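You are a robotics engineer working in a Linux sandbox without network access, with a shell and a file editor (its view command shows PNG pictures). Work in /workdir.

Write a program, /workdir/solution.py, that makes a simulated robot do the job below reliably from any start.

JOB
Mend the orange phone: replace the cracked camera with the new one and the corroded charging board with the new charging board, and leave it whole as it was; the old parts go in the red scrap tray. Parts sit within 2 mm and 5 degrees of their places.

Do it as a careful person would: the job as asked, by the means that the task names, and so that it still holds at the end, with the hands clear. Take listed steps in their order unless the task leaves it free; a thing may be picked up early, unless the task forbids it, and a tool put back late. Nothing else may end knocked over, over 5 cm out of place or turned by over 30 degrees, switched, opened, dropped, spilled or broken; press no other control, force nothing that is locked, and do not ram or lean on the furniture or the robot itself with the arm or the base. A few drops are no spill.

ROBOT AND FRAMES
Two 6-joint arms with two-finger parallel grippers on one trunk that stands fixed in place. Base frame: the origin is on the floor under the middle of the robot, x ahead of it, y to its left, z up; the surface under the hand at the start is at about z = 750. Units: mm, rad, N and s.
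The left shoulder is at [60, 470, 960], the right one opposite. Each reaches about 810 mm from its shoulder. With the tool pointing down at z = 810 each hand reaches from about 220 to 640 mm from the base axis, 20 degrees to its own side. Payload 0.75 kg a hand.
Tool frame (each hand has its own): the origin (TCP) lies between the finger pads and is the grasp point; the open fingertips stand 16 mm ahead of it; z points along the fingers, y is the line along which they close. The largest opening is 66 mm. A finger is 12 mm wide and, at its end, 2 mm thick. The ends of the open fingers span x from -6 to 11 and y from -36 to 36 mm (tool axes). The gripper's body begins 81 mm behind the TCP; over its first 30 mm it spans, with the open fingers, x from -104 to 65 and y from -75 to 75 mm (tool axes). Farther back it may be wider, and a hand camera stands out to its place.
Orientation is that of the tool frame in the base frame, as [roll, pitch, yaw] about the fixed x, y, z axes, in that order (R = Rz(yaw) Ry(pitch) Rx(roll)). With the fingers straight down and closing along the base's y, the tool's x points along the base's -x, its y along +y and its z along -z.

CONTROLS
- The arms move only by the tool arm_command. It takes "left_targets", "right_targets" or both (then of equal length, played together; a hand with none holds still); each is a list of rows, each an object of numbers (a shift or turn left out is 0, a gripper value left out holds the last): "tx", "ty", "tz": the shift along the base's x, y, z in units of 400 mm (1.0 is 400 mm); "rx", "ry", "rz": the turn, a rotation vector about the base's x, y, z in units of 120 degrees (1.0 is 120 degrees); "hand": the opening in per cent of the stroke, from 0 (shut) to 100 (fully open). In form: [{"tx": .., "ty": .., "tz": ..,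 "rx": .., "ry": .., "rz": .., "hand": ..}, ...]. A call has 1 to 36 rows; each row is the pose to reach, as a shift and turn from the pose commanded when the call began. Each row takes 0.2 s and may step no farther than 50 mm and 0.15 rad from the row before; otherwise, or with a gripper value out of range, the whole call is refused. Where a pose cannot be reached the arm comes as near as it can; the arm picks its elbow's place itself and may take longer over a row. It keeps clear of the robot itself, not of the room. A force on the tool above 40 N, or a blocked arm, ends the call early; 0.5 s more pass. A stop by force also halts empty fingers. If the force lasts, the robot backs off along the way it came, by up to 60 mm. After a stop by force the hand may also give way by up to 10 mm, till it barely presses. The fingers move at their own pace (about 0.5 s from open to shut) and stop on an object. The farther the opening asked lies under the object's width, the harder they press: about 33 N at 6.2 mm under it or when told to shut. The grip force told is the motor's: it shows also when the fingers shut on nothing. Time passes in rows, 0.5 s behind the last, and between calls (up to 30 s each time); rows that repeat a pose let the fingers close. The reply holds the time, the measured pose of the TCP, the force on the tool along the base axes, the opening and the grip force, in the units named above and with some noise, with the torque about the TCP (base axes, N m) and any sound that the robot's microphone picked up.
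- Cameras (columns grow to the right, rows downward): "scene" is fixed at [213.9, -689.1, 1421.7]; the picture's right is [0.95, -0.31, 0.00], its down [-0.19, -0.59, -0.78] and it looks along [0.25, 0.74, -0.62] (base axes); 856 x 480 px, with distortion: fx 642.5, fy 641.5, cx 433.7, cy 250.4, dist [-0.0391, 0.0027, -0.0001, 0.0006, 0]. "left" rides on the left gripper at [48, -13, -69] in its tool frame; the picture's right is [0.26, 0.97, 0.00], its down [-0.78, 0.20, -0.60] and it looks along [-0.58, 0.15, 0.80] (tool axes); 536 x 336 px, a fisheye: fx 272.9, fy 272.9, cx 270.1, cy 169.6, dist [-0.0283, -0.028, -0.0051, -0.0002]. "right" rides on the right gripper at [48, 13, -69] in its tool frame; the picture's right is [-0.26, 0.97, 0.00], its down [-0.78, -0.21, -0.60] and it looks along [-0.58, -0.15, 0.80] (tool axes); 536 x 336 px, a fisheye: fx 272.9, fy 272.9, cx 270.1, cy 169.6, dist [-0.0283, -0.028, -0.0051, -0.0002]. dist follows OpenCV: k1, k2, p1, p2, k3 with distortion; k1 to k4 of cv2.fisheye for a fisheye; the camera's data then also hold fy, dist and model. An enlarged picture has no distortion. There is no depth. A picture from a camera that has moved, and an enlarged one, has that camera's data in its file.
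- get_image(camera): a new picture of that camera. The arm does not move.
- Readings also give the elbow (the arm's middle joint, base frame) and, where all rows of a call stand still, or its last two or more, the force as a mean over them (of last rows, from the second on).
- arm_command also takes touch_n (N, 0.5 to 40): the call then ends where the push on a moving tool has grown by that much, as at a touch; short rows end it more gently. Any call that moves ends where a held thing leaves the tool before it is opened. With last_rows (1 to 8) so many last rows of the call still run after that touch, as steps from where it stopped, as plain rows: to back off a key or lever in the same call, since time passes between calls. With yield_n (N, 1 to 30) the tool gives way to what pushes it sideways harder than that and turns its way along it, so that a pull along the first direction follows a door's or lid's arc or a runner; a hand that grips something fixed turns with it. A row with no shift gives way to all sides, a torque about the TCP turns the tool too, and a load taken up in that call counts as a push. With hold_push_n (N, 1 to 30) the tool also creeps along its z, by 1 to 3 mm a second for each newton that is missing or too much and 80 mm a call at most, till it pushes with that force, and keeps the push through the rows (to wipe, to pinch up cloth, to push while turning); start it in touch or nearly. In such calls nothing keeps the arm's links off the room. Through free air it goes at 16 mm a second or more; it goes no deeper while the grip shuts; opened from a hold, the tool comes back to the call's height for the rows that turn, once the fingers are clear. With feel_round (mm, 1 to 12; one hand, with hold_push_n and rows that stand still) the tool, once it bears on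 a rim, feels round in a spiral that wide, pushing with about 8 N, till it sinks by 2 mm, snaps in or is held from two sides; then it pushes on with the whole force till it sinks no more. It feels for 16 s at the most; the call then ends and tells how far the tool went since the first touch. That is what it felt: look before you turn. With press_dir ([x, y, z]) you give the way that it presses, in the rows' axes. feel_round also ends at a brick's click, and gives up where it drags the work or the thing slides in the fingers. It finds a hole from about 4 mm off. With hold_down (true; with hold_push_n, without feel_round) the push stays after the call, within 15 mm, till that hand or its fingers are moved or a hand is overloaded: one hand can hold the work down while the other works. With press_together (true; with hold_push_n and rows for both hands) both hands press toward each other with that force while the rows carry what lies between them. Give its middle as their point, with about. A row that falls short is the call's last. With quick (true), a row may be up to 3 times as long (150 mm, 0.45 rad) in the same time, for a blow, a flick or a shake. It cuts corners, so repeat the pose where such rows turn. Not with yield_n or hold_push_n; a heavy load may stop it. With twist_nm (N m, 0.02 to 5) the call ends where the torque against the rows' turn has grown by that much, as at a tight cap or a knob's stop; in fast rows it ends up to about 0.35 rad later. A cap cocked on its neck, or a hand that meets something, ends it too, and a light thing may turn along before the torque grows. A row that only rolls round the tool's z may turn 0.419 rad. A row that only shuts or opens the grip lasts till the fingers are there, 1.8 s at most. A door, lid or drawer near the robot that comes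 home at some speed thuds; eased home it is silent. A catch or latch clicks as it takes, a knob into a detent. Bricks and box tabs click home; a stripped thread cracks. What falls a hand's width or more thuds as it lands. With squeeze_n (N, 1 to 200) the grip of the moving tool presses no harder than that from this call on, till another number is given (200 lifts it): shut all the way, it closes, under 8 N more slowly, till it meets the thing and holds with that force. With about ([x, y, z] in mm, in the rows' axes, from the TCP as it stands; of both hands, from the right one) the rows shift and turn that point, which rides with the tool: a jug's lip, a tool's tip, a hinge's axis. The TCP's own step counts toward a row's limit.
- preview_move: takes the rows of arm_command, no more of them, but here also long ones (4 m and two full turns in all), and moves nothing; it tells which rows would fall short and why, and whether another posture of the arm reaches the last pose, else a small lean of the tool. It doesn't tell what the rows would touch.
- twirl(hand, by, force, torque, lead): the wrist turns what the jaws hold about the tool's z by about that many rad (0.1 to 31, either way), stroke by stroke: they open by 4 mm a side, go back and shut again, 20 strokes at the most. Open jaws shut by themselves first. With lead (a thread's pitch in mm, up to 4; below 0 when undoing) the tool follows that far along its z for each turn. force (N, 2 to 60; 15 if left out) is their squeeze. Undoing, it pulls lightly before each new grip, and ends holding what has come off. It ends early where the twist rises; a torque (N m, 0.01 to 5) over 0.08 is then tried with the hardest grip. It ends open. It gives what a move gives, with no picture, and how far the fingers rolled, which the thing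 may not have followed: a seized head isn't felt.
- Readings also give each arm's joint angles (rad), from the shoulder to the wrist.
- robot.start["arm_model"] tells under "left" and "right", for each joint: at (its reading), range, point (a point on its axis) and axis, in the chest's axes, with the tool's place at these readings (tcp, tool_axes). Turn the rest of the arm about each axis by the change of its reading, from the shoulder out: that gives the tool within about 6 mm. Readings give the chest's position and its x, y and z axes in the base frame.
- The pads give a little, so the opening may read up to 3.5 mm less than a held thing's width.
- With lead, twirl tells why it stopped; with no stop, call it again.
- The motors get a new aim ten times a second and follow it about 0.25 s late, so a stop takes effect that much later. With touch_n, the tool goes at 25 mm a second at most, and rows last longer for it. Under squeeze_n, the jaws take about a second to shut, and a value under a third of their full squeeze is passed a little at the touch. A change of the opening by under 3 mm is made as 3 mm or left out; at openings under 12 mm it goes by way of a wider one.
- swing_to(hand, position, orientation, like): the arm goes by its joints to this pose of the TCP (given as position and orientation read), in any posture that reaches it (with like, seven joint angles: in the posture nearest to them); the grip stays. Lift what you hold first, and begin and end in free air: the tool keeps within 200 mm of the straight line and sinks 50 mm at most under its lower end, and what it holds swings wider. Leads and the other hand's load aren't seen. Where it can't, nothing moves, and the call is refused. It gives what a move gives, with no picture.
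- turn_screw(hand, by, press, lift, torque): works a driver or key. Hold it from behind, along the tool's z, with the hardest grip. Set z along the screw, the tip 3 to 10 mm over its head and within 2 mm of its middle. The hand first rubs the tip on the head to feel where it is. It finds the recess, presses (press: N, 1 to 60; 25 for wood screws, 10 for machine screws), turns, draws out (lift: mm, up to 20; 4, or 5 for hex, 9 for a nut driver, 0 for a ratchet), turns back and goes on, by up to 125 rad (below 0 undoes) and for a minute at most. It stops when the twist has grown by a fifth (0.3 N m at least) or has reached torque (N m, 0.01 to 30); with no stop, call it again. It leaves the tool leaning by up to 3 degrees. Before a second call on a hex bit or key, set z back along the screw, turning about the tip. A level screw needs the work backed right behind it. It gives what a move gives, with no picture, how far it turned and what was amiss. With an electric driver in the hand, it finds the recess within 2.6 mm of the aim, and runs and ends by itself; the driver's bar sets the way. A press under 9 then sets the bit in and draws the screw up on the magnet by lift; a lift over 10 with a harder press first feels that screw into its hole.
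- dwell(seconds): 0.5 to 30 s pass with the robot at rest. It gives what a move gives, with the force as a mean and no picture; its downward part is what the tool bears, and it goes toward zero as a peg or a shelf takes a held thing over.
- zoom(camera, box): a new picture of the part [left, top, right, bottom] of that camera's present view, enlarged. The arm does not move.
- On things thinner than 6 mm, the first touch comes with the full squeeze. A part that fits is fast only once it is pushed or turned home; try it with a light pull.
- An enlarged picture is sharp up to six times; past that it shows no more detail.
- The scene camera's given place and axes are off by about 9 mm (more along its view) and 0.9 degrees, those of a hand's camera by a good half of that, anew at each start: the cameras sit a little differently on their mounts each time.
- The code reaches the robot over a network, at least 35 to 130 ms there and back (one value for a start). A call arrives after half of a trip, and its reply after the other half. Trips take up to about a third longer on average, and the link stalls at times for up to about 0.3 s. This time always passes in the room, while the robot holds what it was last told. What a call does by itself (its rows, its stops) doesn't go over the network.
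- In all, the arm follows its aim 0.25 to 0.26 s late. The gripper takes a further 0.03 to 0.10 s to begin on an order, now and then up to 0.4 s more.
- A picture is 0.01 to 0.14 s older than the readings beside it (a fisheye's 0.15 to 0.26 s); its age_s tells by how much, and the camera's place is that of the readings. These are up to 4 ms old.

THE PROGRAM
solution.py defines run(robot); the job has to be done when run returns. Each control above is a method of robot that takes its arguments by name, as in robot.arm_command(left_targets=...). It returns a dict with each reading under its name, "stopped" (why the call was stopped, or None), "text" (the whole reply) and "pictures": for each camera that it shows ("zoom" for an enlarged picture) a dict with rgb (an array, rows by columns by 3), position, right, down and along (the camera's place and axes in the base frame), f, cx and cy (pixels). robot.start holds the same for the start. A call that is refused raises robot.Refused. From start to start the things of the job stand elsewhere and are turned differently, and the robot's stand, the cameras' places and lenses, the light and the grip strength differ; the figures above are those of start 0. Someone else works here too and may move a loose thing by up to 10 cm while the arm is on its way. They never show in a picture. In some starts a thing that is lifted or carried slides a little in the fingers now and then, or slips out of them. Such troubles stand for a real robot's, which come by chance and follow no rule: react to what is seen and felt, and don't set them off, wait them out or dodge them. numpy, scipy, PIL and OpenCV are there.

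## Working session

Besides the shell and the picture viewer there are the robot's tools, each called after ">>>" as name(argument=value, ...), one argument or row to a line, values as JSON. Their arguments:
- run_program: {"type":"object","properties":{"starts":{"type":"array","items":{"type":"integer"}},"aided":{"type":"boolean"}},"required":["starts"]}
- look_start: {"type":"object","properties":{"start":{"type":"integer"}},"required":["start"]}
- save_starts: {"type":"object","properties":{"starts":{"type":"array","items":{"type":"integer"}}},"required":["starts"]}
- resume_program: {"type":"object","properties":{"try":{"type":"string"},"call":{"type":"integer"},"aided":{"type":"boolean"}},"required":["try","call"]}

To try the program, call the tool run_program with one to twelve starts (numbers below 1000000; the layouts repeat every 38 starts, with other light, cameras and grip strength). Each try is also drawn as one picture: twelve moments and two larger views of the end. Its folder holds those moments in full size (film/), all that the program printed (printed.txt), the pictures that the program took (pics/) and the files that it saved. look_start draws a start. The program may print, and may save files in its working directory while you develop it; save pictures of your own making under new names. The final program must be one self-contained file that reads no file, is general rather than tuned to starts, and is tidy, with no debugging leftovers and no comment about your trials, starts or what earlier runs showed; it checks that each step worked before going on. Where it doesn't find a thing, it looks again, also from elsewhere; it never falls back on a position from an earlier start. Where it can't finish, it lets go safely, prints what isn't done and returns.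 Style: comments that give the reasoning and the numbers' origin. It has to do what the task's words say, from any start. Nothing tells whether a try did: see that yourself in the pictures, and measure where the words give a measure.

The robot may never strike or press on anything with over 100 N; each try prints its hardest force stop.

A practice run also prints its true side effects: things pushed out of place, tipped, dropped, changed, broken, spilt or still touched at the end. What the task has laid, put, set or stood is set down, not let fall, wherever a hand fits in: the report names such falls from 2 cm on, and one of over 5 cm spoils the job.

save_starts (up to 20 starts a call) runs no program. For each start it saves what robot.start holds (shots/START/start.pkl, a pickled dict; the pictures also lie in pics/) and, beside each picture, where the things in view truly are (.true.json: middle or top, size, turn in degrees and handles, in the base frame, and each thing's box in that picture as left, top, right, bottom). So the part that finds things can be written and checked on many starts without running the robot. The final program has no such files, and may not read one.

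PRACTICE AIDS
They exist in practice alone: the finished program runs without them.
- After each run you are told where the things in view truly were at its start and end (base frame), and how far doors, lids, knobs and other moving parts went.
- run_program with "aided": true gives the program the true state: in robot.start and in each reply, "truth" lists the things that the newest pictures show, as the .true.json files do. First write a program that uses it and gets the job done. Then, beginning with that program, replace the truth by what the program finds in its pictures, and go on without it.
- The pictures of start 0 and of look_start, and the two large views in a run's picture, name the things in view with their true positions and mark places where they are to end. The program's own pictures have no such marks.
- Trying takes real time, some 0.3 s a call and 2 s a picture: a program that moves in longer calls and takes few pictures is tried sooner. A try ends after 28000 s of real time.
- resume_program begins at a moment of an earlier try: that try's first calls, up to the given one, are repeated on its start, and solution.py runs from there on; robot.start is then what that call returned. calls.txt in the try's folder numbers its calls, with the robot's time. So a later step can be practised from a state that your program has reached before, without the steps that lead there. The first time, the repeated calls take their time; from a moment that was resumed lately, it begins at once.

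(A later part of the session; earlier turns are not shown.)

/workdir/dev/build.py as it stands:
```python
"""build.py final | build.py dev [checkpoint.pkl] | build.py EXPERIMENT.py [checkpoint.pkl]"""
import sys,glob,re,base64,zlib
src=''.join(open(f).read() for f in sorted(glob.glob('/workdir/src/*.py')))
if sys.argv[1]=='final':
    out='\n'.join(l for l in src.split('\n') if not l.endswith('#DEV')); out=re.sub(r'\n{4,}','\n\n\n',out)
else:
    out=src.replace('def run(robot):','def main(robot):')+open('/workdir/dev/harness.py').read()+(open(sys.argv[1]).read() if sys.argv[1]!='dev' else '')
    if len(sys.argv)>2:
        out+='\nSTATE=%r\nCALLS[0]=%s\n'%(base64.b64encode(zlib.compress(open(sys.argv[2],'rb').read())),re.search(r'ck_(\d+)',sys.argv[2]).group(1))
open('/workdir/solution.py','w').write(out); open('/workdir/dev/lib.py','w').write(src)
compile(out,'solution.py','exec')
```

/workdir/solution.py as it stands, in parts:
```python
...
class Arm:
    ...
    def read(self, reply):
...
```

```bash
cd /workdir && python3 dev/build.py final && wc solution.py && grep -n -i -E "DEV|truth|open\(|pickle" solution.py | head; python3 -c "import ast;ast.parse(open('/workdir/solution.py').read());print('ok')"; cp solution.py /tmp/solution_final_v1.py
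```

```text
 1768 11855 90930 solution.py
117:    """Standard deviations of a pose: one or three values each for shift and turn."""
ok
```

```bash
cd /workdir && sed -n 1,480p solution.py
```

```text
"""Mend the orange phone: change its camera and its charging board, and close it again.

A part must be set to within about a millimetre and a degree, but the arms' readings are several
times as far off, and their joints stick. So the program goes by what the hand cameras see:

- All poses are in the station's frame, which is that of the grid printed on the mat. At each look
  the grid and the phone's holder are fitted to the picture, which gives the hand's true pose.
- Each thing has a model of a few coloured blocks. It is found by its patches of colour and then
  measured by its edges, where it lies and again in the fingers.
- Moves are made in the joints' angles, each aim leading its joint by that joint's friction.
- The job is a list of "bring this part there". Each step is checked by the width in the fingers,
  by pictures and by the sound of the clips. If a part slips or has been moved, it is sought and
  the step is taken up anew from where it lies.

Units are mm, rad and N, and poses are 4 x 4 matrices.
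"""
import copy

import cv2
import numpy as np
from scipy.optimize import least_squares
from scipy.spatial import ConvexHull
from scipy.spatial.transform import Rotation


class Mishap(Exception):
    """Something went wrong that a new attempt may put right."""


class Trouble(Exception):
    """A step did not work and could not be put right."""


# ---------------------------------------------------------------- poses

inv = np.linalg.inv
norm = np.linalg.norm
DEG = np.pi / 180
DOWN = np.diag([-1.0, 1.0, -1.0])  # tool axes with the fingers straight down


def rot(vector):
    """The matrix for a rotation vector."""
    return cv2.Rodrigues(np.array(vector, float))[0]


def rotvec(matrix):
    return Rotation.from_matrix(matrix[:3, :3]).as_rotvec()


def pose(place=(0, 0, 0), axes=np.eye(3)):
    matrix = np.eye(4)
    matrix[:3, :3], matrix[:3, 3] = axes, place
    return matrix


def flat(x, y, z, yaw=0.0):
    """A level pose."""
    return pose((x, y, z), rot((0, 0, yaw)))


def small(change):
    """The pose for six numbers: a shift and a rotation vector."""
    return pose(change[:3], rot(change[3:]))


def six(matrix):
    """A pose as a shift and a rotation vector."""
    return np.r_[matrix[:3, 3], rotvec(matrix)]


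def gap(goal, now):
    """Shift and turn from one pose to another, in the axes that both are given in."""
    return np.r_[goal[:3, 3] - now[:3, 3], rotvec(goal[:3, :3] @ now[:3, :3].T)]


def shifted(start, by):
    """The pose moved by a shift (and a turn about its own origin)."""
    by = np.r_[by, 0, 0, 0][:6]
    return pose(start[:3, 3] + by[:3], rot(by[3:]) @ start[:3, :3])


def carry(matrix, points):
    """Points given in a pose's own frame, in the frame that the pose is given in."""
    return np.asarray(points, float) @ matrix[:3, :3].T + matrix[:3, 3]


def carry_all(matrices, points):
    """The same for many poses at once."""
    return np.einsum("kij,nj->kni", matrices[:, :3, :3], points) + matrices[:, None, :3, 3]


def yaw_of(matrix):
    return np.arctan2(matrix[1, 0], matrix[0, 0])


def heading_of(tools):
    """The way a hand's camera faces, which is the tool's -x."""
    return np.arctan2(-tools[..., 1, 0], -tools[..., 0, 0])


def tilt_of(matrix):
    return np.arccos(np.clip(matrix[2, 2], -1, 1))


def unit(vectors):
    return vectors / np.maximum(norm(vectors, axis=-1, keepdims=True), 1e-9)


def lattice(middle, half, step):
    """Level points in rows and columns round a middle."""
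    steps = step * np.arange(-(half // step), half // step + 1)
    return np.stack(np.meshgrid(steps, steps, [0]), -1).reshape(-1, 3) + middle


def spread(mm, degrees):
    """Standard deviations of a pose: one or three values each for shift and turn."""
    return np.r_[np.broadcast_to(mm, 3), np.broadcast_to(degrees, 3) * DEG].astype(float)


# ---------------------------------------------------------------- vision

def tone(rgb):
    """Colours on a scale on which an edge is about as strong in shade as in light."""
    return np.log(np.asarray(rgb, np.float32) + 25)


class View:
    """An enlarged picture (a pinhole view) and, once it is known, the camera's pose."""

    def __init__(self, picture):
        self.rgb = np.ascontiguousarray(picture["rgb"])
        self.f = picture["f"]
        self.centre = np.array([picture["cx"], picture["cy"]])
        axes = np.c_[picture["right"], picture["down"], picture["along"]]
        self.pose = pose(picture["position"], Rotation.from_matrix(axes).as_matrix())
        self.soft = cv2.GaussianBlur(self.rgb.astype(np.float32), (0, 0), 0.8)

    def pixels(self, points):
        """Project points that are given in the camera's frame."""
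        return self.centre + self.f * points[..., :2] / np.maximum(points[..., 2:], 1e-3)

    def rays(self, pixels):
        return np.concatenate([(pixels - self.centre) / self.f, np.ones_like(pixels[..., :1])], -1)

    def inside(self, pixels, margin):
        return ((pixels > margin) & (pixels < np.array(self.rgb.shape[1::-1]) - 1 - margin)).all(-1)

    def sample(self, pixels):
        pixels = pixels.astype(np.float32)
        return cv2.remap(self.soft, pixels[..., 0], pixels[..., 1], cv2.INTER_CUBIC,
                         borderMode=cv2.BORDER_REPLICATE)

    def without(self, things):
        """The picture with a border of one pixel; that and what these (shape, pose) hide is NaN."""
        picture = np.pad(self.soft, ((1, 1), (1, 1), (0, 0)), constant_values=np.nan)
        for shape, place in things:
            for corners in shape.blocks:
                outline = np.clip(self.pixels(carry(inv(self.pose) @ place, corners)) + 1, -1e4, 1e4)
                cv2.fillConvexPoly(picture, cv2.convexHull(np.rint(outline).astype(np.int32)), (np.nan,) * 3)
        return picture

    def cells(self, points):
        """The rows and columns of that bordered picture for points in the camera's frame."""
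        cells = np.clip(self.pixels(points) + 1.5, 0, np.array(self.rgb.shape[1::-1]) + 1).astype(np.int32)
        return cells[..., 1], cells[..., 0]


class Edges:
    """Points on edges, with each edge's direction and the step in tone across it.

    The step is the tone to the right of the direction, as the camera sees it, less the tone to
    its left. Zero stands for a step of any kind, NaN for a thin light line.
    """

    def __init__(self, points=(), along=(), step=()):
        self.points, self.along, self.step = (np.reshape(a, (-1, 3)) for a in (points, along, step))

    @classmethod
    def line(cls, start, end, step, pitch, trim=0.4):
        """Points a pitch apart along a straight edge, short of its corners."""
        start, end = np.array(start, float), np.array(end, float)
        length = norm(end - start)
        count = max(1, int(round((length - 2 * trim) / pitch)))
        trim = min(trim, length / 2)
        places = trim + (np.arange(count) + 0.5) / count * (length - 2 * trim)
        along = unit(end - start)
        return cls(start + places[:, None] * along, np.tile(along, (count, 1)), np.tile(step, (count, 1)))

    @classmethod
    def join(cls, many):
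        many = [cls()] + list(many)
        return cls(*(np.vstack([getattr(e, name) for e in many]) for name in ("points", "along", "step")))

    def moved(self, matrix):
        return Edges(carry(matrix, self.points), self.along @ matrix[:3, :3].T, self.step)

    def only(self, chosen):
        return Edges(self.points[chosen], self.along[chosen], self.step[chosen])

    def __len__(self):
        return len(self.points)


PROFILE_STEP = 0.5  # px between the samples of a profile across an edge
BLOOM = 0.3  # px; light spills over an edge by about this much, which the fit must not take for nearness


def edge_profiles(view, to_camera, edges, reach):
    """Look across each edge in the picture.

    Returns for each offset up to reach (px) how well it matches the edge, from 0 to 1, the raw
    response for exact peaks and which side is lighter; then how the edge would move across
    itself with a shift of its point.
    """
    points = carry(to_camera, edges.points)
    pixels = view.pixels(points)
    along = unit(view.pixels(points + 0.01 * edges.along @ to_camera[:3, :3].T) - pixels)
    across = np.c_[-along[:, 1], along[:, 0]]
    offsets = np.arange(-reach - 2, reach + 2.1, PROFILE_STEP)
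    line = pixels[:, None] + offsets[None, :, None] * across[:, None]
    colour = sum(view.sample(line + k * along[:, None]) for k in (-1.5, 0, 1.5)) / 3
    # The edge lies where the colour itself changes fastest; brightness only scales that.
    slope = (colour[:, 5:-3] - colour[:, 3:-5]) / (colour.mean(2, keepdims=True)[:, 4:-4] + 25)
    change = tone(colour[:, 8:]) - tone(colour[:, :-8])
    wanted = unit(np.nan_to_num(edges.step))[:, None]
    known = wanted.any(2)
    agrees = np.where(known, (unit(change) * wanted).sum(2), 0.8)
    response = norm(colour[:, 5:-3] - colour[:, 3:-5], axis=2) * (agrees > 0.2)
    strength = norm(slope, axis=2) * np.clip(agrees, 0, 1) ** 2
    strength = strength ** 2 / (strength ** 2 + 0.06 ** 2)  # grain gives steps of about 0.02
    thin = np.isnan(edges.step[:, 0])
    grey = tone(colour[thin, :, :2].mean(2))
    response[thin] = 2 * grey[:, 4:-4] - grey[:, 8:] - grey[:, :-8]
    flanks = np.clip(grey[:, 4:-4] - np.maximum(grey[:, 8:], grey[:, :-8]), 0, None)
    strength[thin] = flanks ** 2 / (flanks ** 2 + 0.015 ** 2)  # the grid is only 10 % lighter
    strength *= view.inside(line[:, 4:-4], 2)
    slide = np.c_[across, -(across * points[:, :2]).sum(1) / points[:, 2]] * view.f / points[:, 2:]
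    return strength, response, np.tanh(change.mean(2) / 0.3) * ~thin[:, None], slide


def fit_edges(sightings, sigma, search=True):
    """Find the pose X that lays model edges on the pictures.

    Each sighting is (view, A, edges), where A @ X takes the edges into that camera's frame.
    X is expected within sigma of no change at all. Returns X and the share of the edge points
    that were found.
    """
    sightings, found = [s for s in sightings if len(s[2])], np.eye(4)
    if not sightings:
        return found, 0.0

    def look(reach):
        parts = []
        for view, ahead, edges in sightings:
            strength, response, lighter, slide = edge_profiles(view, ahead @ found, edges, reach)
            slide = slide @ ahead[:3, :3]
            jacobian = np.c_[slide, np.cross(carry(found, edges.points), slide)]
            parts.append((strength, response, jacobian, lighter, np.isnan(edges.step[:, 0])))
        strength, response, *rest = map(np.concatenate, zip(*parts))
        peak = np.zeros(response.shape, bool)
        peak[:, 1:-1] = (response[:, 1:-1] > response[:, :-2]) & (response[:, 1:-1] >= response[:, 2:])
        return strength * peak, response, *rest

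    wander = np.percentile(norm(look(1)[2] * sigma, axis=1), 80)  # px
    if search and wander > 1.5:
        strength, _, jacobian, *_ = look(int(min(60, 3 * wander + 3)))
        found = small(best_shift(strength, jacobian, sigma, wander)) @ found
    firmness = np.r_[sigma, BLOOM] ** -2.0
    for width in (3, 2, 1.5, 1, 1, 0.8):  # px; what misses by more counts little
        reach = int(2 * width + 2)
        strength, response, jacobian, lighter, thin = look(reach)
        offsets = np.arange(strength.shape[1]) * PROFILE_STEP - reach
        best = np.clip((strength / (1 + (offsets / (1.5 * width)) ** 2)).argmax(1), 1, len(offsets) - 2)
        rows = np.arange(len(best))
        before, top, after = (response[rows, best + k] for k in (-1, 0, 1))
        miss = offsets[best] + PROFILE_STEP * np.clip(
            0.5 * (after - before) / np.maximum(2 * top - before - after, 1e-6), -1, 1)
        jacobian, step = np.c_[jacobian, -lighter[rows, best]], np.zeros(7)
        for _ in range(4):
            left = miss - jacobian @ step
            # Neighbouring points share their errors, so each counts as if it were good to 1 px;
            # the grid is printed to 0.15 mm only and counts less still.
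            weight = strength[rows, best] / (1 + (left / width) ** 2) ** 2 * np.where(thin, 0.3, 1)
            normal = jacobian.T @ (jacobian * weight[:, None]) + np.diag(firmness)
            step = np.linalg.solve(normal, jacobian.T @ (weight * miss) - np.r_[six(found), 0] * firmness)
        found = small(step[:6]) @ found
    hit = (strength[rows, best] > 0.3) & (abs(left) < 1.3)
    return found, hit.mean()


def best_shift(strength, jacobian, sigma, wander):
    """The small change of pose that most edge points vote for, sought from coarse to fine."""
    chance = np.random.default_rng(0)
    keep = chance.permutation(len(strength))[:400]
    strength, jacobian = strength[keep].astype(np.float32), jacobian[keep]
    middle = strength.shape[1] // 2
    rows = np.arange(len(strength))
    tries = np.vstack([np.zeros(6), chance.normal(size=(3000, 6)) * sigma * 1.3])
    blur = max(wander / 3, 1.5)
    while True:
        radius = int(2 * blur / PROFILE_STEP)
        padded = np.pad(strength, ((0, 0), (radius, radius)))
        votes = np.max([padded[:, k:k + strength.shape[1]] / (1 + ((k - radius) * PROFILE_STEP / blur) ** 2)
                        for k in range(2 * radius + 1)], 0)
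        votes -= votes.mean(1, keepdims=True)  # a point among many edges tells little
        shape = np.linalg.cholesky(inv(jacobian.T @ jacobian / len(rows) / blur ** 2 * 8 + np.diag(sigma ** -2.0)))
        for _ in range(3):
            places = np.clip(np.rint(tries @ jacobian.T / PROFILE_STEP).astype(int) + middle, 0, 2 * middle)
            score = votes[rows, places].mean(1) - 0.004 * ((tries / sigma) ** 2).sum(1)
            best = tries[np.argsort(-score)[:40]]
            tries = np.vstack([best, np.repeat(best, 25, 0) + chance.normal(size=(1000, 6)) @ shape.T])
        if blur <= 1.5:
            return best[0]
        blur = max(blur / 2, 1.5)


def is_mat(rgb):
    """The mat is sky blue; ratios of the colours hold in shade too, and the board's blue has less green."""
    red, green, blue = np.moveaxis(rgb + 4.0, -1, 0)
    return (blue > 1.18 * red) & (green > 1.12 * red) & (green > 0.62 * blue) & (blue > 50)


def is_red(rgb):
    """The tray's red has more blue than the phone's orange, and less than the pad's pink."""
    red, green, blue = np.moveaxis(rgb + 4.0, -1, 0)
    return (red > 1.6 * green) & (blue < 1.25 * green) & (blue > 0.62 * green)


# ---------------------------------------------------------------- solid models

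def ring(x0, x1, y0, y1, z, radius=0.0):
    """The corners of a level rectangle, rounded by the radius."""
    if not radius:
        return np.array([(x1, y1, z), (x0, y1, z), (x0, y0, z), (x1, y0, z)], float)
    centres = ring(x0 + radius, x1 - radius, y0 + radius, y1 - radius, z)
    angles = (np.arange(4)[:, None] + np.linspace(0, 1, 5)) * np.pi / 2
    corners = (centres[:, None] + radius * np.stack([np.cos(angles), np.sin(angles), 0 * angles], -1)).reshape(-1, 3)
    return corners[norm(corners - np.roll(corners, 1, 0), axis=1) > 1e-6]


def block(x, y, z, colour, radius=0.0):
    """An upright block between these bounds."""
    return ring(*x, *y, z[0], radius), ring(*x, *y, z[1], radius), colour


def disc(x, y, radius, z, colour):
    return block((x - radius, x + radius), (y - radius, y + radius), z, colour, radius)


class Shape:
    """A rigid thing made of convex blocks, each a lower ring, an upper ring and a colour.

    A block without a colour only hides what lies behind it. The first blocks, as many as are
    called blunt, have no edges sharp enough to measure by.
    """

    def __init__(self, name, *blocks, blunt=0, pitch=1.0):
        self.name = name
        planes, colours, edges = [], [], []
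        for low, high, colour in blocks:
            planes.append(np.unique(ConvexHull(np.vstack([low, high])).equations.round(6), axis=0))
            colours += [colour or (np.nan,) * 3] * len(planes[-1])
            if colour is None or len(planes) <= blunt:
                continue
            lines = [line for rim in (low, high) for line in zip(rim, np.roll(rim, 1, 0))]
            if len(low) == 4:
                lines += zip(low, high)
            edges += [Edges.line(a, b, (0, 0, 0), pitch) for a, b in lines if norm(a - b) > 0.5]
        self.ends = np.cumsum([len(p) for p in planes])
        self.planes, self.colours, self.edges = np.vstack(planes), np.array(colours, float), Edges.join(edges)
        self.blocks = [np.vstack(b[:2]) for b in blocks]
        self.corners = np.vstack(self.blocks)
        low, high = self.corners.min(0), self.corners.max(0)
        self.foot = np.r_[(low + high)[:2] / 2, low[2]]  # the middle of its underside
        self.top, self.radius = high[2], norm((high - low)[:2]) / 2
        lowest = [low for low, _, _ in blocks if low[0, 2] < self.foot[2] + 0.5]
        self.sole = Edges.join(Edges.line(a, b, (0, 0, 0), 4.0, 0)  # points round its underside
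                               for low in lowest for a, b in zip(low, np.roll(low, 1, 0))).points
        self.rims = [high for _, high, colour in blocks if colour]

    def cast(self, origin, rays):
        """How far along each ray this thing is met, and on which of its planes."""
        toward = rays @ self.planes[:, :3].T
        toward[toward == 0] = 1e-12
        meets = -(self.planes[:, :3] @ origin + self.planes[:, 3]) / toward
        entries, exits = np.where(toward < 0, meets, -np.inf), np.where(toward > 0, meets, np.inf)
        depth, plane = np.full(len(rays), np.inf), np.zeros(len(rays), int)
        for first, end in zip([0, *self.ends], self.ends):
            entry = entries[:, first:end].max(1)
            nearer = (entry > 0) & (entry < exits[:, first:end].min(1)) & (entry < depth)
            depth[nearer], plane[nearer] = entry[nearer], first + entries[nearer, first:end].argmax(1)
        return depth, plane


def cast(view, scene, pixels):
    """What the models (shape, pose) put at these pixels: depth, colour and the face's normal."""
    rays = view.rays(pixels) @ view.pose[:3, :3].T
    depth = view.pose[2, 3] / np.maximum(-rays[:, 2], 1e-3)
    colour, normal = np.tile(MAT, (len(rays), 1)).astype(float), np.tile([0.0, 0, 1], (len(rays), 1))
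    for shape, place in scene:
        corners = carry(inv(view.pose) @ place, shape.corners)
        outline = view.pixels(corners)
        behind = corners[:, 2].min() < 1  # then the outline is no bound
        near = np.flatnonzero(((pixels > outline.min(0)) & (pixels < outline.max(0))).all(1) | behind)
        meets, plane = shape.cast(carry(inv(place), view.pose[:3, 3]), rays[near] @ place[:3, :3])
        nearer = meets < depth[near]
        near, plane = near[nearer], plane[nearer]
        depth[near], colour[near] = meets[nearer], shape.colours[plane]
        normal[near] = shape.planes[plane, :3] @ place[:3, :3].T
    return depth, colour, normal


def seen_edges(view, scene, edges):
    """Of these edges (station's frame), those that show in the view, with their steps in tone."""
    points = carry(inv(view.pose), edges.points)
    pixels = view.pixels(points)
    chosen = view.inside(pixels, 5) & (points[:, 2] > 20)
    edges, points, pixels = edges.only(chosen), points[chosen], pixels[chosen]
    along = unit(view.pixels(points + 0.01 * edges.along @ view.pose[:3, :3]) - pixels)
    across = np.c_[-along[:, 1], along[:, 0]]
    depth, colour, normal = (a.reshape(3, len(edges), *a.shape[1:]) for a in
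                             cast(view, scene, np.vstack([pixels - 1.5 * across, pixels, pixels + 1.5 * across])))
    chosen = (depth[1] > points[:, 2] - 0.15) & np.isfinite(colour).all((0, 2))
    thin = np.isnan(edges.step[:, 0])
    # Side faces get about half the light of top faces, but that varies, most of all on metal;
    # so a step between faces of steel, or from a light thing to the ground, may have either sign.
    shaded = tone(colour * (0.55 + 0.45 * np.clip(normal[..., 2:], 0, 1)))
    step = shaded[2] - shaded[0]
    sides = colour[[0, 2]]
    creased = ((normal[0] * normal[2]).sum(1) < 0.8) & (sides == STEEL).all((0, 2))
    contrast = norm(tone(colour[2]) - tone(colour[0]), axis=1)
    chosen &= np.where(thin, (colour == MAT).all((0, 2)), creased | (contrast > 0.15))
    step[creased | (sides == MAT).all(2).any(0) & ~(sides == DARK).all(2).any(0)] = 0
    step[thin] = np.nan
    if len(edges):  # a grid line needs mat round it, and no edge shows where glare has made both sides white
        beside = view.sample(np.stack([pixels - 3 * across, pixels + 3 * across]))
        chosen &= np.where(thin, is_mat(beside).all(0), beside.min((0, 2)) < 215)
    return Edges(edges.points, edges.along, step).only(chosen)


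class Relief:
    """How high the modelled things stand over each square millimetre round a place."""

    def __init__(self, scene, middle, margin=0):
        self.corner = np.round(middle[:2]) - 400
        heights = np.zeros((800, 800), np.float32)
        blocks = [carry(place, corners) for shape, place in scene for corners in shape.blocks]
        for corners in sorted(blocks, key=lambda corners: corners[:, 2].max()):
            outline = cv2.convexHull(np.rint(corners[:, :2] - self.corner).astype(np.int32))
            cv2.fillConvexPoly(heights, outline, corners[:, 2].max())
        self.heights = cv2.dilate(heights, cv2.getStructuringElement(cv2.MORPH_ELLIPSE, (2 * margin + 1,) * 2))

    def __call__(self, points):
        cells = np.clip(points[..., :2] - self.corner + 0.5, 0, 799).astype(int)
        return self.heights[cells[..., 1], cells[..., 0]]

    def gap(self, points):
        """By how much the points could sink before one of them touches."""
        return (points[..., 2] - self(points)).min(-1)


# ---------------------------------------------------------------- finding a thing anywhere

def probes(shape, reach):
    """Pairs of points just inside and outside each patch of colour on the thing's top."""
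    inner, outer = [], []
    for rim in shape.rims:
        around = Edges.join(Edges.line(a, b, (0, 0, 0), 0.25, 0) for a, b in zip(rim, np.roll(rim, -1, 0)))
        around = around.only(np.linspace(0, len(around), 8 + int(len(around) / 16 / reach), endpoint=False).astype(int))
        inward = np.cross((0, 0, 1), around.along)
        inner.append(around.points + inward * min(reach, np.ptp(rim, axis=0)[:2].min() / 2.5))
        outer.append(around.points - inward * reach)
    pairs = np.stack([np.vstack(inner), np.vstack(outer)])
    above = shape.foot + (0, 0, 1e5)
    depth, plane = shape.cast(above, pairs.reshape(-1, 3) - above)
    inside, outside = np.where(np.isfinite(depth)[:, None], shape.colours[plane], -1).reshape(pairs.shape)
    chosen = np.isfinite(inside + outside).all(1) & (inside != outside).any(1)
    return pairs[:, chosen] - shape.foot, inside[chosen]
```

>>> run_program(
  starts=[20,21,22,23,24,25,26,27,28,29],
)

```text
start 20: the program ran to its end; ended at 717 s after 471 calls; force stops 0; side effects: none; picture: runs/035_start20/film.png
truly, at the start (base frame, mm): phone chassis middle [450.0, -144.0, 782.0], turned -90.0 degrees; new camera middle [401.0, 1.0, 764.0], turned -90.0 degrees; new charging board middle [339.0, 1.0, 763.0], turned -90.0 degrees; phone back middle [450.0, -144.0, 786.0], turned -90.0 degrees; red scrap tray top [544.0, -14.0, 754.0], turned -152.0 degrees; battery cell middle [325.0, -405.0, 763.0], turned -90.0 degrees; cleaning caddy middle [450.0, 197.0, 761.0], turned -90.0 degrees; battery cell middle [325.0, -439.0, 763.0], turned -90.0 degrees; contact plate middle [440.0, -450.0, 762.0], turned -90.0 degrees; battery cell middle [325.0, -473.0, 763.0], turned -90.0 degrees; scrap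 tray middle [544.0, -14.0, 760.0], turned -152.0 degrees; battery cell middle [325.0, -507.0, 763.0], turned -90.0 degrees; cell spacer middle [545.0, -450.0, 760.0], turned -90.0 degrees; battery cell middle [325.0, -541.0, 763.0], turned -90.0 degrees; battery cell middle [325.0, -575.0, 763.0], turned -90.0 degrees; power bank foot middle [465.0, -615.0, 762.0], turned -90.0 degrees
truly, at the end (base frame, mm): phone chassis middle [450.0, -144.0, 782.0], turned -90.0 degrees; new camera middle [501.0, -127.0, 786.0], turned -90.0 degrees; new charging board middle [428.0, -144.0, 785.0], turned -90.0 degrees; phone back middle [450.0, -144.0, 786.0], turned -90.0 degrees; cracked camera middle [529.0, -54.0, 757.0], turned -60.0 degrees; corroded charging board middle [541.0, -7.0, 756.0], turned -60.0 degrees; red scrap tray top [544.0, -14.0, 754.0], turned -152.0 degrees; battery cell middle [325.0, -405.0, 763.0], turned -90.0 degrees; battery cell middle [325.0, -439.0, 763.0], turned -90.0 degrees; battery cell middle [325.0, -473.0, 763.0], turned -90.0 degrees; contact plate middle [440.0, -450.0, 762.0], turned -90.0 degrees; cleaning caddy middle [450.0, 197.0, 761.0], turned -90.0 degrees; battery cell middle [325.0, -507.0, 763.0], turned -90.0 degrees; polishing cloth middle [437.0, 489.0, 769.0], its own corners [[398.0, 489.0, 751.0], [456.0, 413.0, 751.0], [380.0, 514.0, 776.0], [455.0, 609.0, 751.0]], 23% lying open; battery cell middle [325.0, -541.0, 763.0], turned -90.0 degrees; battery cell middle [325.0, -575.0, 763.0], turned -90.0 degrees
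The phone is mended.

start 21: the program ran to its end; ended at 780 s after 469 calls; force stops 0; side effects: none; picture: runs/035_start21/film.png
truly, at the start (base frame, mm): phone chassis middle [450.0, -194.0, 782.0], turned -90.0 degrees; new camera middle [401.0, -49.0, 764.0], turned -90.0 degrees; new charging board middle [339.0, -49.0, 763.0], turned -90.0 degrees; phone back middle [450.0, -194.0, 786.0], turned -90.0 degrees; red scrap tray top [540.0, -83.0, 754.0], turned -94.0 degrees; cleaning caddy middle [450.0, 147.0, 761.0], turned -90.0 degrees; scrap tray middle [540.0, -83.0, 760.0], turned -94.0 degrees; battery cell middle [325.0, -455.0, 763.0], turned -90.0 degrees; contact plate middle [440.0, -500.0, 762.0], turned -90.0 degrees; battery cell middle [325.0, -489.0, 763.0], turned -90.0 degrees; battery cell middle [325.0, -523.0, 763.0], turned -90.0 degrees; cell spacer middle [545.0, -500.0, 760.0], turned -90.0 degrees; battery cell middle [325.0, -557.0, 763.0], turned -90.0 degrees; battery cell middle [325.0, -591.0, 763.0], turned -90.0 degrees; battery cell middle [325.0, -625.0, 763.0], turned -90.0 degrees; leaflet middle [743.0, -105.0, 883.0], turned -88.0 degrees
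truly, at the end (base frame, mm): phone chassis middle [450.0, -194.0, 782.0], turned -90.0 degrees; new camera middle [501.0, -177.0, 786.0], turned -90.0 degrees; new charging board middle [428.0, -194.0, 785.0], turned -90.0 degrees; phone back middle [450.0, -194.0, 786.0], turned -90.0 degrees; cracked camera middle [500.0, -103.0, 757.0], turned -75.0 degrees; corroded charging board middle [545.0, -73.0, 756.0], turned -60.0 degrees; red scrap tray top [540.0, -83.0, 754.0], turned -94.0 degrees; battery cell middle [325.0, -455.0, 763.0], turned -90.0 degrees; polishing cloth middle [437.0, 439.0, 769.0], its own corners [[398.0, 439.0, 751.0], [456.0, 363.0, 751.0], [380.0, 464.0, 776.0], [455.0, 559.0, 751.0]], 23% lying open; battery cell middle [325.0, -489.0, 763.0], turned -90.0 degrees; battery cell middle [325.0, -523.0, 763.0], turned -90.0 degrees; cleaning caddy middle [450.0, 147.0, 761.0], turned -90.0 degrees; contact plate middle [440.0, -500.0, 762.0], turned -90.0 degrees; battery cell middle [325.0, -557.0, 763.0], turned -90.0 degrees; battery cell middle [325.0, -591.0, 763.0], turned -90.0 degrees; cell spacer middle [545.0, -500.0, 760.0], turned -90.0 degrees
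Trying again: the mainboard cover is not where it was
The phone is mended.

start 22: the program ran to its end; ended at 762 s after 483 calls; force stops 0; side effects: none; picture: runs/035_start22/film.png
truly, at the start (base frame, mm): phone chassis middle [500.0, -144.0, 782.0], turned -90.0 degrees; new camera middle [451.0, 1.0, 764.0], turned -90.0 degrees; new charging board middle [389.0, 1.0, 763.0], turned -90.0 degrees; phone back middle [500.0, -144.0, 786.0], turned -90.0 degrees; red scrap tray top [532.0, -9.0, 754.0], turned -174.0 degrees; battery cell middle [375.0, -405.0, 763.0], turned -90.0 degrees; battery cell middle [375.0, -439.0, 763.0], turned -90.0 degrees; battery cell middle [375.0, -473.0, 763.0], turned -90.0 degrees; contact plate middle [490.0, -450.0, 762.0], turned -90.0 degrees; battery cell middle [375.0, -507.0, 763.0], turned -90.0 degrees; scrap tray middle [532.0, -9.0, 760.0], turned -174.0 degrees; cleaning caddy middle [500.0, 197.0, 761.0], turned -90.0 degrees; battery cell middle [375.0, -541.0, 763.0], turned -90.0 degrees; cell spacer middle [595.0, -450.0, 760.0], turned -90.0 degrees; leaflet middle [743.0, -165.0, 883.0], turned -84.0 degrees; battery cell middle [375.0, -575.0, 763.0], turned -90.0 degrees
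truly, at the end (base frame, mm): phone chassis middle [500.0, -144.0, 782.0], turned -90.0 degrees; new camera middle [551.0, -127.0, 786.0], turned -90.0 degrees; new charging board middle [478.0, -144.0, 785.0], turned -90.0 degrees; phone back middle [500.0, -144.0, 786.0], turned -90.0 degrees; cracked camera middle [507.0, -44.0, 757.0], turned -75.0 degrees; corroded charging board middle [537.0, 0.0, 756.0], turned -30.0 degrees; red scrap tray top [532.0, -9.0, 754.0], turned -174.0 degrees; battery cell middle [375.0, -405.0, 763.0], turned -90.0 degrees; battery cell middle [375.0, -439.0, 763.0], turned -90.0 degrees; battery cell middle [375.0, -473.0, 763.0], turned -90.0 degrees; battery cell middle [375.0, -507.0, 763.0], turned -90.0 degrees; contact plate middle [490.0, -450.0, 762.0], turned -90.0 degrees; cleaning caddy middle [500.0, 197.0, 761.0], turned -90.0 degrees; battery cell middle [375.0, -541.0, 763.0], turned -90.0 degrees; polishing cloth middle [487.0, 489.0, 769.0], its own corners [[448.0, 489.0, 751.0], [506.0, 413.0, 751.0], [430.0, 514.0, 776.0], [505.0, 609.0, 751.0]], 23% lying open; battery cell middle [375.0, -575.0, 763.0], turned -90.0 degrees
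The phone is mended.

start 23: the program ran to its end; ended at 750 s after 348 calls; force stops 0; side effects: none; picture: runs/035_start23/film.png
truly, at the start (base frame, mm): phone chassis middle [450.0, -194.0, 782.0], turned -90.0 degrees; new camera middle [401.0, -49.0, 764.0], turned -90.0 degrees; new charging board middle [339.0, -49.0, 763.0], turned -90.0 degrees; phone back middle [450.0, -194.0, 786.0], turned -90.0 degrees; red scrap tray top [509.0, -80.0, 754.0], turned 93.0 degrees; cleaning caddy middle [450.0, 147.0, 761.0], turned -90.0 degrees; scrap tray middle [509.0, -80.0, 760.0], turned 93.0 degrees; contact plate middle [440.0, -500.0, 762.0], turned -90.0 degrees; battery cell middle [325.0, -455.0, 763.0], turned -90.0 degrees; battery cell middle [325.0, -489.0, 763.0], turned -90.0 degrees; battery cell middle [325.0, -523.0, 763.0], turned -90.0 degrees; cell spacer middle [545.0, -500.0, 760.0], turned -90.0 degrees; battery cell middle [325.0, -557.0, 763.0], turned -90.0 degrees; battery cell middle [325.0, -591.0, 763.0], turned -90.0 degrees; battery cell middle [325.0, -625.0, 763.0], turned -90.0 degrees; power bank foot middle [465.0, -665.0, 762.0], turned -90.0 degrees
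truly, at the end (base frame, mm): phone chassis middle [450.0, -194.0, 782.0], turned -90.0 degrees; new camera middle [499.0, -137.0, 756.0], turned 49.0 degrees; new charging board middle [339.0, -49.0, 763.0], turned -90.0 degrees; mainboard cover middle [299.0, -209.0, 753.0], turned -60.0 degrees; speaker housing middle [359.0, -345.0, 753.0], turned -60.0 degrees; slim battery middle [314.0, -285.0, 752.0], turned -60.0 degrees; phone back middle [450.0, -300.0, 753.0], turned -90.0 degrees; cracked camera middle [488.0, -95.0, 757.0], turned -75.0 degrees; corroded charging board middle [428.0, -194.0, 785.0], turned -90.0 degrees; red scrap tray top [509.0, -80.0, 754.0], turned 93.0 degrees; battery cell middle [325.0, -455.0, 763.0], turned -90.0 degrees; polishing cloth middle [437.0, 439.0, 769.0], its own corners [[398.0, 439.0, 751.0], [456.0, 363.0, 751.0], [380.0, 464.0, 776.0], [455.0, 559.0, 751.0]], 23% lying open; battery cell middle [325.0, -489.0, 763.0], turned -90.0 degrees; battery cell middle [325.0, -523.0, 763.0], turned -90.0 degrees; cleaning caddy middle [450.0, 147.0, 761.0], turned -90.0 degrees; contact plate middle [440.0, -500.0, 762.0], turned -90.0 degrees
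Trying again: stopped in row 9 (right hand): the held thing left the tool; the commanded pose is now the measured one
Trying again: stopped in row 17 (right hand): the held thing left the tool; the commanded pose is now the measured one
Stopped: the new camera is nowhere to be seen. Not done: new camera in the phone; corroded charging board in the scrap tray; new charging board in the phone; mainboard cover in the phone; speaker housing in the phone; battery in the phone; phone back in the phone.

start 24: the program ran to its end; ended at 949 s after 586 calls; force stops 0; side effects: none; picture: runs/035_start24/film.png
truly, at the start (base frame, mm): phone chassis middle [450.0, -94.0, 782.0], turned -90.0 degrees; new camera middle [401.0, 51.0, 764.0], turned -90.0 degrees; new charging board middle [339.0, 51.0, 763.0], turned -90.0 degrees; phone back middle [450.0, -94.0, 786.0], turned -90.0 degrees; red scrap tray top [524.0, 34.0, 754.0], turned -134.0 degrees; battery cell middle [325.0, -355.0, 763.0], turned -90.0 degrees; battery cell middle [325.0, -389.0, 763.0], turned -90.0 degrees; contact plate middle [440.0, -400.0, 762.0], turned -90.0 degrees; battery cell middle [325.0, -423.0, 763.0], turned -90.0 degrees; battery cell middle [325.0, -457.0, 763.0], turned -90.0 degrees; cell spacer middle [545.0, -400.0, 760.0], turned -90.0 degrees; scrap tray middle [524.0, 34.0, 760.0], turned -134.0 degrees; cleaning caddy middle [450.0, 247.0, 761.0], turned -90.0 degrees; battery cell middle [325.0, -491.0, 763.0], turned -90.0 degrees; battery cell middle [325.0, -525.0, 763.0], turned -90.0 degrees; leaflet middle [754.0, -65.0, 883.0], turned -97.0 degrees
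truly, at the end (base frame, mm): phone chassis middle [450.0, -94.0, 782.0], turned -90.0 degrees; new camera middle [501.0, -77.0, 786.0], turned -90.0 degrees; new charging board middle [428.0, -94.0, 785.0], turned -90.0 degrees; phone back middle [450.0, -94.0, 786.0], turned -90.0 degrees; cracked camera middle [520.0, -5.0, 757.0], turned -45.0 degrees; corroded charging board middle [513.0, 39.0, 756.0], turned -135.0 degrees; red scrap tray top [524.0, 34.0, 754.0], turned -134.0 degrees; battery cell middle [325.0, -355.0, 763.0], turned -90.0 degrees; battery cell middle [325.0, -389.0, 763.0], turned -90.0 degrees; battery cell middle [325.0, -423.0, 763.0], turned -90.0 degrees; battery cell middle [325.0, -457.0, 763.0], turned -90.0 degrees; contact plate middle [440.0, -400.0, 762.0], turned -90.0 degrees; cleaning caddy middle [450.0, 247.0, 761.0], turned -90.0 degrees; battery cell middle [325.0, -491.0, 763.0], turned -90.0 degrees; battery cell middle [325.0, -525.0, 763.0], turned -90.0 degrees; cell spacer middle [545.0, -400.0, 760.0], turned -90.0 degrees
Trying again: the battery is not where it was
The phone is mended.

start 25: the program ran to its end; ended at 821 s after 536 calls; force stops 0; side effects: none; picture: runs/035_start25/film.png
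truly, at the start (base frame, mm): phone chassis middle [500.0, -144.0, 782.0], turned -90.0 degrees; new camera middle [451.0, 1.0, 764.0], turned -90.0 degrees; new charging board middle [389.0, 1.0, 763.0], turned -90.0 degrees; phone back middle [500.0, -144.0, 786.0], turned -90.0 degrees; cracked camera middle [551.0, -127.0, 786.0], turned -90.0 degrees; red scrap tray top [554.0, 5.0, 754.0], turned -109.0 degrees; battery cell middle [375.0, -405.0, 763.0], turned -90.0 degrees; battery cell middle [375.0, -439.0, 763.0], turned -90.0 degrees; scrap tray middle [554.0, 5.0, 760.0], turned -109.0 degrees; cleaning caddy middle [500.0, 197.0, 761.0], turned -90.0 degrees; battery cell middle [375.0, -473.0, 763.0], turned -90.0 degrees; contact plate middle [490.0, -450.0, 762.0], turned -90.0 degrees; battery cell middle [375.0, -507.0, 763.0], turned -90.0 degrees; battery cell middle [375.0, -541.0, 763.0], turned -90.0 degrees; cell spacer middle [595.0, -450.0, 760.0], turned -90.0 degrees; battery cell middle [375.0, -575.0, 763.0], turned -90.0 degrees
truly, at the end (base frame, mm): phone chassis middle [500.0, -144.0, 782.0], turned -90.0 degrees; new camera middle [551.0, -127.0, 786.0], turned -91.0 degrees; new charging board middle [478.0, -144.0, 785.0], turned -90.0 degrees; phone back middle [500.0, -144.0, 786.0], turned -90.0 degrees; cracked camera middle [515.0, -9.0, 757.0], turned -45.0 degrees; corroded charging board middle [554.0, 5.0, 756.0], turned -135.0 degrees; red scrap tray top [554.0, 5.0, 754.0], turned -109.0 degrees; battery cell middle [375.0, -405.0, 763.0], turned -90.0 degrees; battery cell middle [375.0, -439.0, 763.0], turned -90.0 degrees; battery cell middle [375.0, -473.0, 763.0], turned -90.0 degrees; battery cell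 middle [375.0, -507.0, 763.0], turned -90.0 degrees; cleaning caddy middle [500.0, 197.0, 761.0], turned -90.0 degrees; contact plate middle [490.0, -450.0, 762.0], turned -90.0 degrees; battery cell middle [375.0, -541.0, 763.0], turned -90.0 degrees; polishing cloth middle [487.0, 489.0, 769.0], its own corners [[448.0, 489.0, 751.0], [506.0, 413.0, 751.0], [430.0, 514.0, 776.0], [505.0, 609.0, 751.0]], 23% lying open; battery cell middle [375.0, -575.0, 763.0], turned -90.0 degrees
Trying again: stopped in row 22 (right hand): the held thing left the tool; the commanded pose is now the measured one
The phone is mended.

start 26: the program ran to its end; ended at 836 s after 549 calls; force stops 0; side effects: none; picture: runs/035_start26/film.png
truly, at the start (base frame, mm): phone chassis middle [500.0, -194.0, 782.0], turned -90.0 degrees; new camera middle [451.0, -49.0, 764.0], turned -90.0 degrees; new charging board middle [389.0, -49.0, 763.0], turned -90.0 degrees; phone back middle [500.0, -194.0, 786.0], turned -90.0 degrees; red scrap tray top [569.0, -64.0, 754.0], turned 97.0 degrees; cleaning caddy middle [500.0, 147.0, 761.0], turned -90.0 degrees; scrap tray middle [569.0, -64.0, 760.0], turned 97.0 degrees; battery cell middle [375.0, -455.0, 763.0], turned -90.0 degrees; battery cell middle [375.0, -489.0, 763.0], turned -90.0 degrees; battery cell middle [375.0, -523.0, 763.0], turned -90.0 degrees; contact plate middle [490.0, -500.0, 762.0], turned -90.0 degrees; battery cell middle [375.0, -557.0, 763.0], turned -90.0 degrees; battery cell middle [375.0, -591.0, 763.0], turned -90.0 degrees
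truly, at the end (base frame, mm): phone chassis middle [500.0, -194.0, 782.0], turned -90.0 degrees; new charging board middle [478.0, -194.0, 785.0], turned -90.0 degrees; phone back middle [500.0, -194.0, 786.0], turned -90.0 degrees; cracked camera middle [528.0, -89.0, 757.0], turned -75.0 degrees; corroded charging board middle [570.0, -54.0, 756.0], turned -60.0 degrees; red scrap tray top [569.0, -64.0, 754.0], turned 97.0 degrees; battery cell middle [375.0, -455.0, 763.0], turned -90.0 degrees; battery cell middle [375.0, -489.0, 763.0], turned -90.0 degrees; polishing cloth middle [487.0, 439.0, 769.0], its own corners [[448.0, 439.0, 751.0], [506.0, 363.0, 751.0], [430.0, 464.0, 776.0], [505.0, 559.0, 751.0]], 23% lying open; battery cell middle [375.0, -523.0, 763.0], turned -90.0 degrees; battery cell middle [375.0, -557.0, 763.0], turned -90.0 degrees; cleaning caddy middle [500.0, 147.0, 761.0], turned -90.0 degrees; contact plate middle [490.0, -500.0, 762.0], turned -90.0 degrees; battery cell middle [375.0, -591.0, 763.0], turned -90.0 degrees; battery cell middle [375.0, -625.0, 763.0], turned -90.0 degrees
Trying again: the new camera does not click in
The phone is mended.

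start 27: the program ran to its end; ended at 746 s after 468 calls; force stops 0; side effects: none; picture: runs/035_start27/film.png
truly, at the start (base frame, mm): phone chassis middle [450.0, -194.0, 782.0], turned -90.0 degrees; new camera middle [401.0, -49.0, 764.0], turned -90.0 degrees; new charging board middle [339.0, -49.0, 763.0], turned -90.0 degrees; phone back middle [450.0, -194.0, 786.0], turned -90.0 degrees; red scrap tray top [537.0, -67.0, 754.0], turned -72.0 degrees; cleaning caddy middle [450.0, 147.0, 761.0], turned -90.0 degrees; scrap tray middle [537.0, -67.0, 760.0], turned -72.0 degrees; battery cell middle [325.0, -455.0, 763.0], turned -90.0 degrees; battery cell middle [325.0, -489.0, 763.0], turned -90.0 degrees; contact plate middle [440.0, -500.0, 762.0], turned -90.0 degrees; battery cell middle [325.0, -523.0, 763.0], turned -90.0 degrees; battery cell middle [325.0, -557.0, 763.0], turned -90.0 degrees; battery cell middle [325.0, -591.0, 763.0], turned -90.0 degrees; cell spacer middle [545.0, -500.0, 760.0], turned -90.0 degrees; battery cell middle [325.0, -625.0, 763.0], turned -90.0 degrees; power bank foot middle [465.0, -665.0, 762.0], turned -90.0 degrees
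truly, at the end (base frame, mm): phone chassis middle [450.0, -194.0, 782.0], turned -90.0 degrees; new camera middle [501.0, -177.0, 786.0], turned -90.0 degrees; new charging board middle [428.0, -194.0, 785.0], turned -90.0 degrees; phone back middle [450.0, -194.0, 786.0], turned -90.0 degrees; cracked camera middle [508.0, -91.0, 757.0], turned -60.0 degrees; corroded charging board middle [548.0, -62.0, 756.0], turned -60.0 degrees; red scrap tray top [537.0, -67.0, 754.0], turned -72.0 degrees; battery cell middle [325.0, -455.0, 763.0], turned -90.0 degrees; polishing cloth middle [437.0, 439.0, 769.0], its own corners [[398.0, 439.0, 751.0], [456.0, 363.0, 751.0], [380.0, 464.0, 776.0], [455.0, 559.0, 751.0]], 23% lying open; battery cell middle [325.0, -489.0, 763.0], turned -90.0 degrees; cleaning caddy middle [450.0, 147.0, 761.0], turned -90.0 degrees; battery cell middle [325.0, -523.0, 763.0], turned -90.0 degrees; contact plate middle [440.0, -500.0, 762.0], turned -90.0 degrees; battery cell middle [325.0, -557.0, 763.0], turned -90.0 degrees; battery cell middle [325.0, -591.0, 763.0], turned -90.0 degrees; cell spacer middle [545.0, -500.0, 760.0], turned -90.0 degrees
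The phone is mended.

start 28: the program ran to its end; ended at 888 s after 541 calls; force stops 0; side effects: none; picture: runs/035_start28/film.png
truly, at the start (base frame, mm): phone chassis middle [450.0, -94.0, 782.0], turned -90.0 degrees; new camera middle [401.0, 51.0, 764.0], turned -90.0 degrees; new charging board middle [339.0, 51.0, 763.0], turned -90.0 degrees; phone back middle [450.0, -94.0, 786.0], turned -90.0 degrees; cracked camera middle [501.0, -77.0, 786.0], turned -90.0 degrees; red scrap tray top [553.0, 21.0, 754.0], turned 160.0 degrees; cleaning caddy middle [450.0, 247.0, 761.0], turned -90.0 degrees; scrap tray middle [553.0, 21.0, 760.0], turned 160.0 degrees; battery cell middle [325.0, -355.0, 763.0], turned -90.0 degrees; battery cell middle [325.0, -389.0, 763.0], turned -90.0 degrees; battery cell middle [325.0, -423.0, 763.0], turned -90.0 degrees; contact plate middle [440.0, -400.0, 762.0], turned -90.0 degrees; battery cell middle [325.0, -457.0, 763.0], turned -90.0 degrees; battery cell middle [325.0, -491.0, 763.0], turned -90.0 degrees; cell spacer middle [545.0, -400.0, 760.0], turned -90.0 degrees; battery cell middle [325.0, -525.0, 763.0], turned -90.0 degrees
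truly, at the end (base frame, mm): phone chassis middle [450.0, -94.0, 782.0], turned -90.0 degrees; new camera middle [501.0, -77.0, 786.0], turned -90.0 degrees; new charging board middle [428.0, -94.0, 785.0], turned -90.0 degrees; phone back middle [450.0, -94.0, 786.0], turned -90.0 degrees; cracked camera middle [524.0, -3.0, 757.0], turned -45.0 degrees; corroded charging board middle [562.0, 30.0, 756.0], turned -120.0 degrees; red scrap tray top [553.0, 21.0, 754.0], turned 160.0 degrees; battery cell middle [325.0, -355.0, 763.0], turned -90.0 degrees; battery cell middle [325.0, -389.0, 763.0], turned -90.0 degrees; battery cell middle [325.0, -423.0, 763.0], turned -90.0 degrees; battery cell middle [325.0, -457.0, 763.0], turned -90.0 degrees; contact plate middle [440.0, -400.0, 762.0], turned -90.0 degrees; cleaning caddy middle [450.0, 247.0, 761.0], turned -90.0 degrees; battery cell middle [325.0, -491.0, 763.0], turned -90.0 degrees; battery cell middle [325.0, -525.0, 763.0], turned -90.0 degrees; cell spacer middle [545.0, -400.0, 760.0], turned -90.0 degrees
Trying again: stopped in row 10 (right hand): the held thing left the tool; the commanded pose is now the measured one
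The phone is mended.

start 29: the program ran to its end; ended at 1098 s after 610 calls; force stops 0; side effects: none; picture: runs/035_start29/film.png
truly, at the start (base frame, mm): phone chassis middle [500.0, -144.0, 782.0], turned -90.0 degrees; new camera middle [451.0, 1.0, 764.0], turned -90.0 degrees; new charging board middle [389.0, 1.0, 763.0], turned -90.0 degrees; phone back middle [500.0, -144.0, 786.0], turned -90.0 degrees; red scrap tray top [587.0, -5.0, 754.0], turned 17.0 degrees; cleaning caddy middle [500.0, 197.0, 761.0], turned -90.0 degrees; scrap tray middle [587.0, -5.0, 760.0], turned 17.0 degrees; battery cell middle [375.0, -405.0, 763.0], turned -90.0 degrees; battery cell middle [375.0, -439.0, 763.0], turned -90.0 degrees; battery cell middle [375.0, -473.0, 763.0], turned -90.0 degrees; contact plate middle [490.0, -450.0, 762.0], turned -90.0 degrees; battery cell middle [375.0, -507.0, 763.0], turned -90.0 degrees; battery cell middle [375.0, -541.0, 763.0], turned -90.0 degrees
truly, at the end (base frame, mm): phone chassis middle [500.0, -144.0, 782.0], turned -90.0 degrees; new charging board middle [478.0, -144.0, 785.0], turned -90.0 degrees; phone back middle [500.0, -144.0, 786.0], turned -90.0 degrees; cracked camera middle [573.0, -39.0, 757.0], turned -60.0 degrees; corroded charging board middle [592.0, -13.0, 759.0], turned -59.0 degrees; red scrap tray top [587.0, -5.0, 754.0], turned 17.0 degrees; battery cell middle [375.0, -405.0, 763.0], turned -90.0 degrees; battery cell middle [375.0, -439.0, 763.0], turned -90.0 degrees; battery cell middle [375.0, -473.0, 763.0], turned -90.0 degrees; battery cell middle [375.0, -507.0, 763.0], turned -90.0 degrees; contact plate middle [490.0, -450.0, 762.0],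 turned -90.0 degrees; cleaning caddy middle [500.0, 197.0, 761.0], turned -90.0 degrees; battery cell middle [375.0, -541.0, 763.0], turned -90.0 degrees; polishing cloth middle [487.0, 489.0, 769.0], its own corners [[448.0, 489.0, 751.0], [506.0, 413.0, 751.0], [430.0, 514.0, 776.0], [505.0, 609.0, 751.0]], 23% lying open; battery cell middle [375.0, -575.0, 763.0], turned -90.0 degrees; cell spacer middle [595.0, -450.0, 760.0], turned -90.0 degrees
The phone is mended.
```

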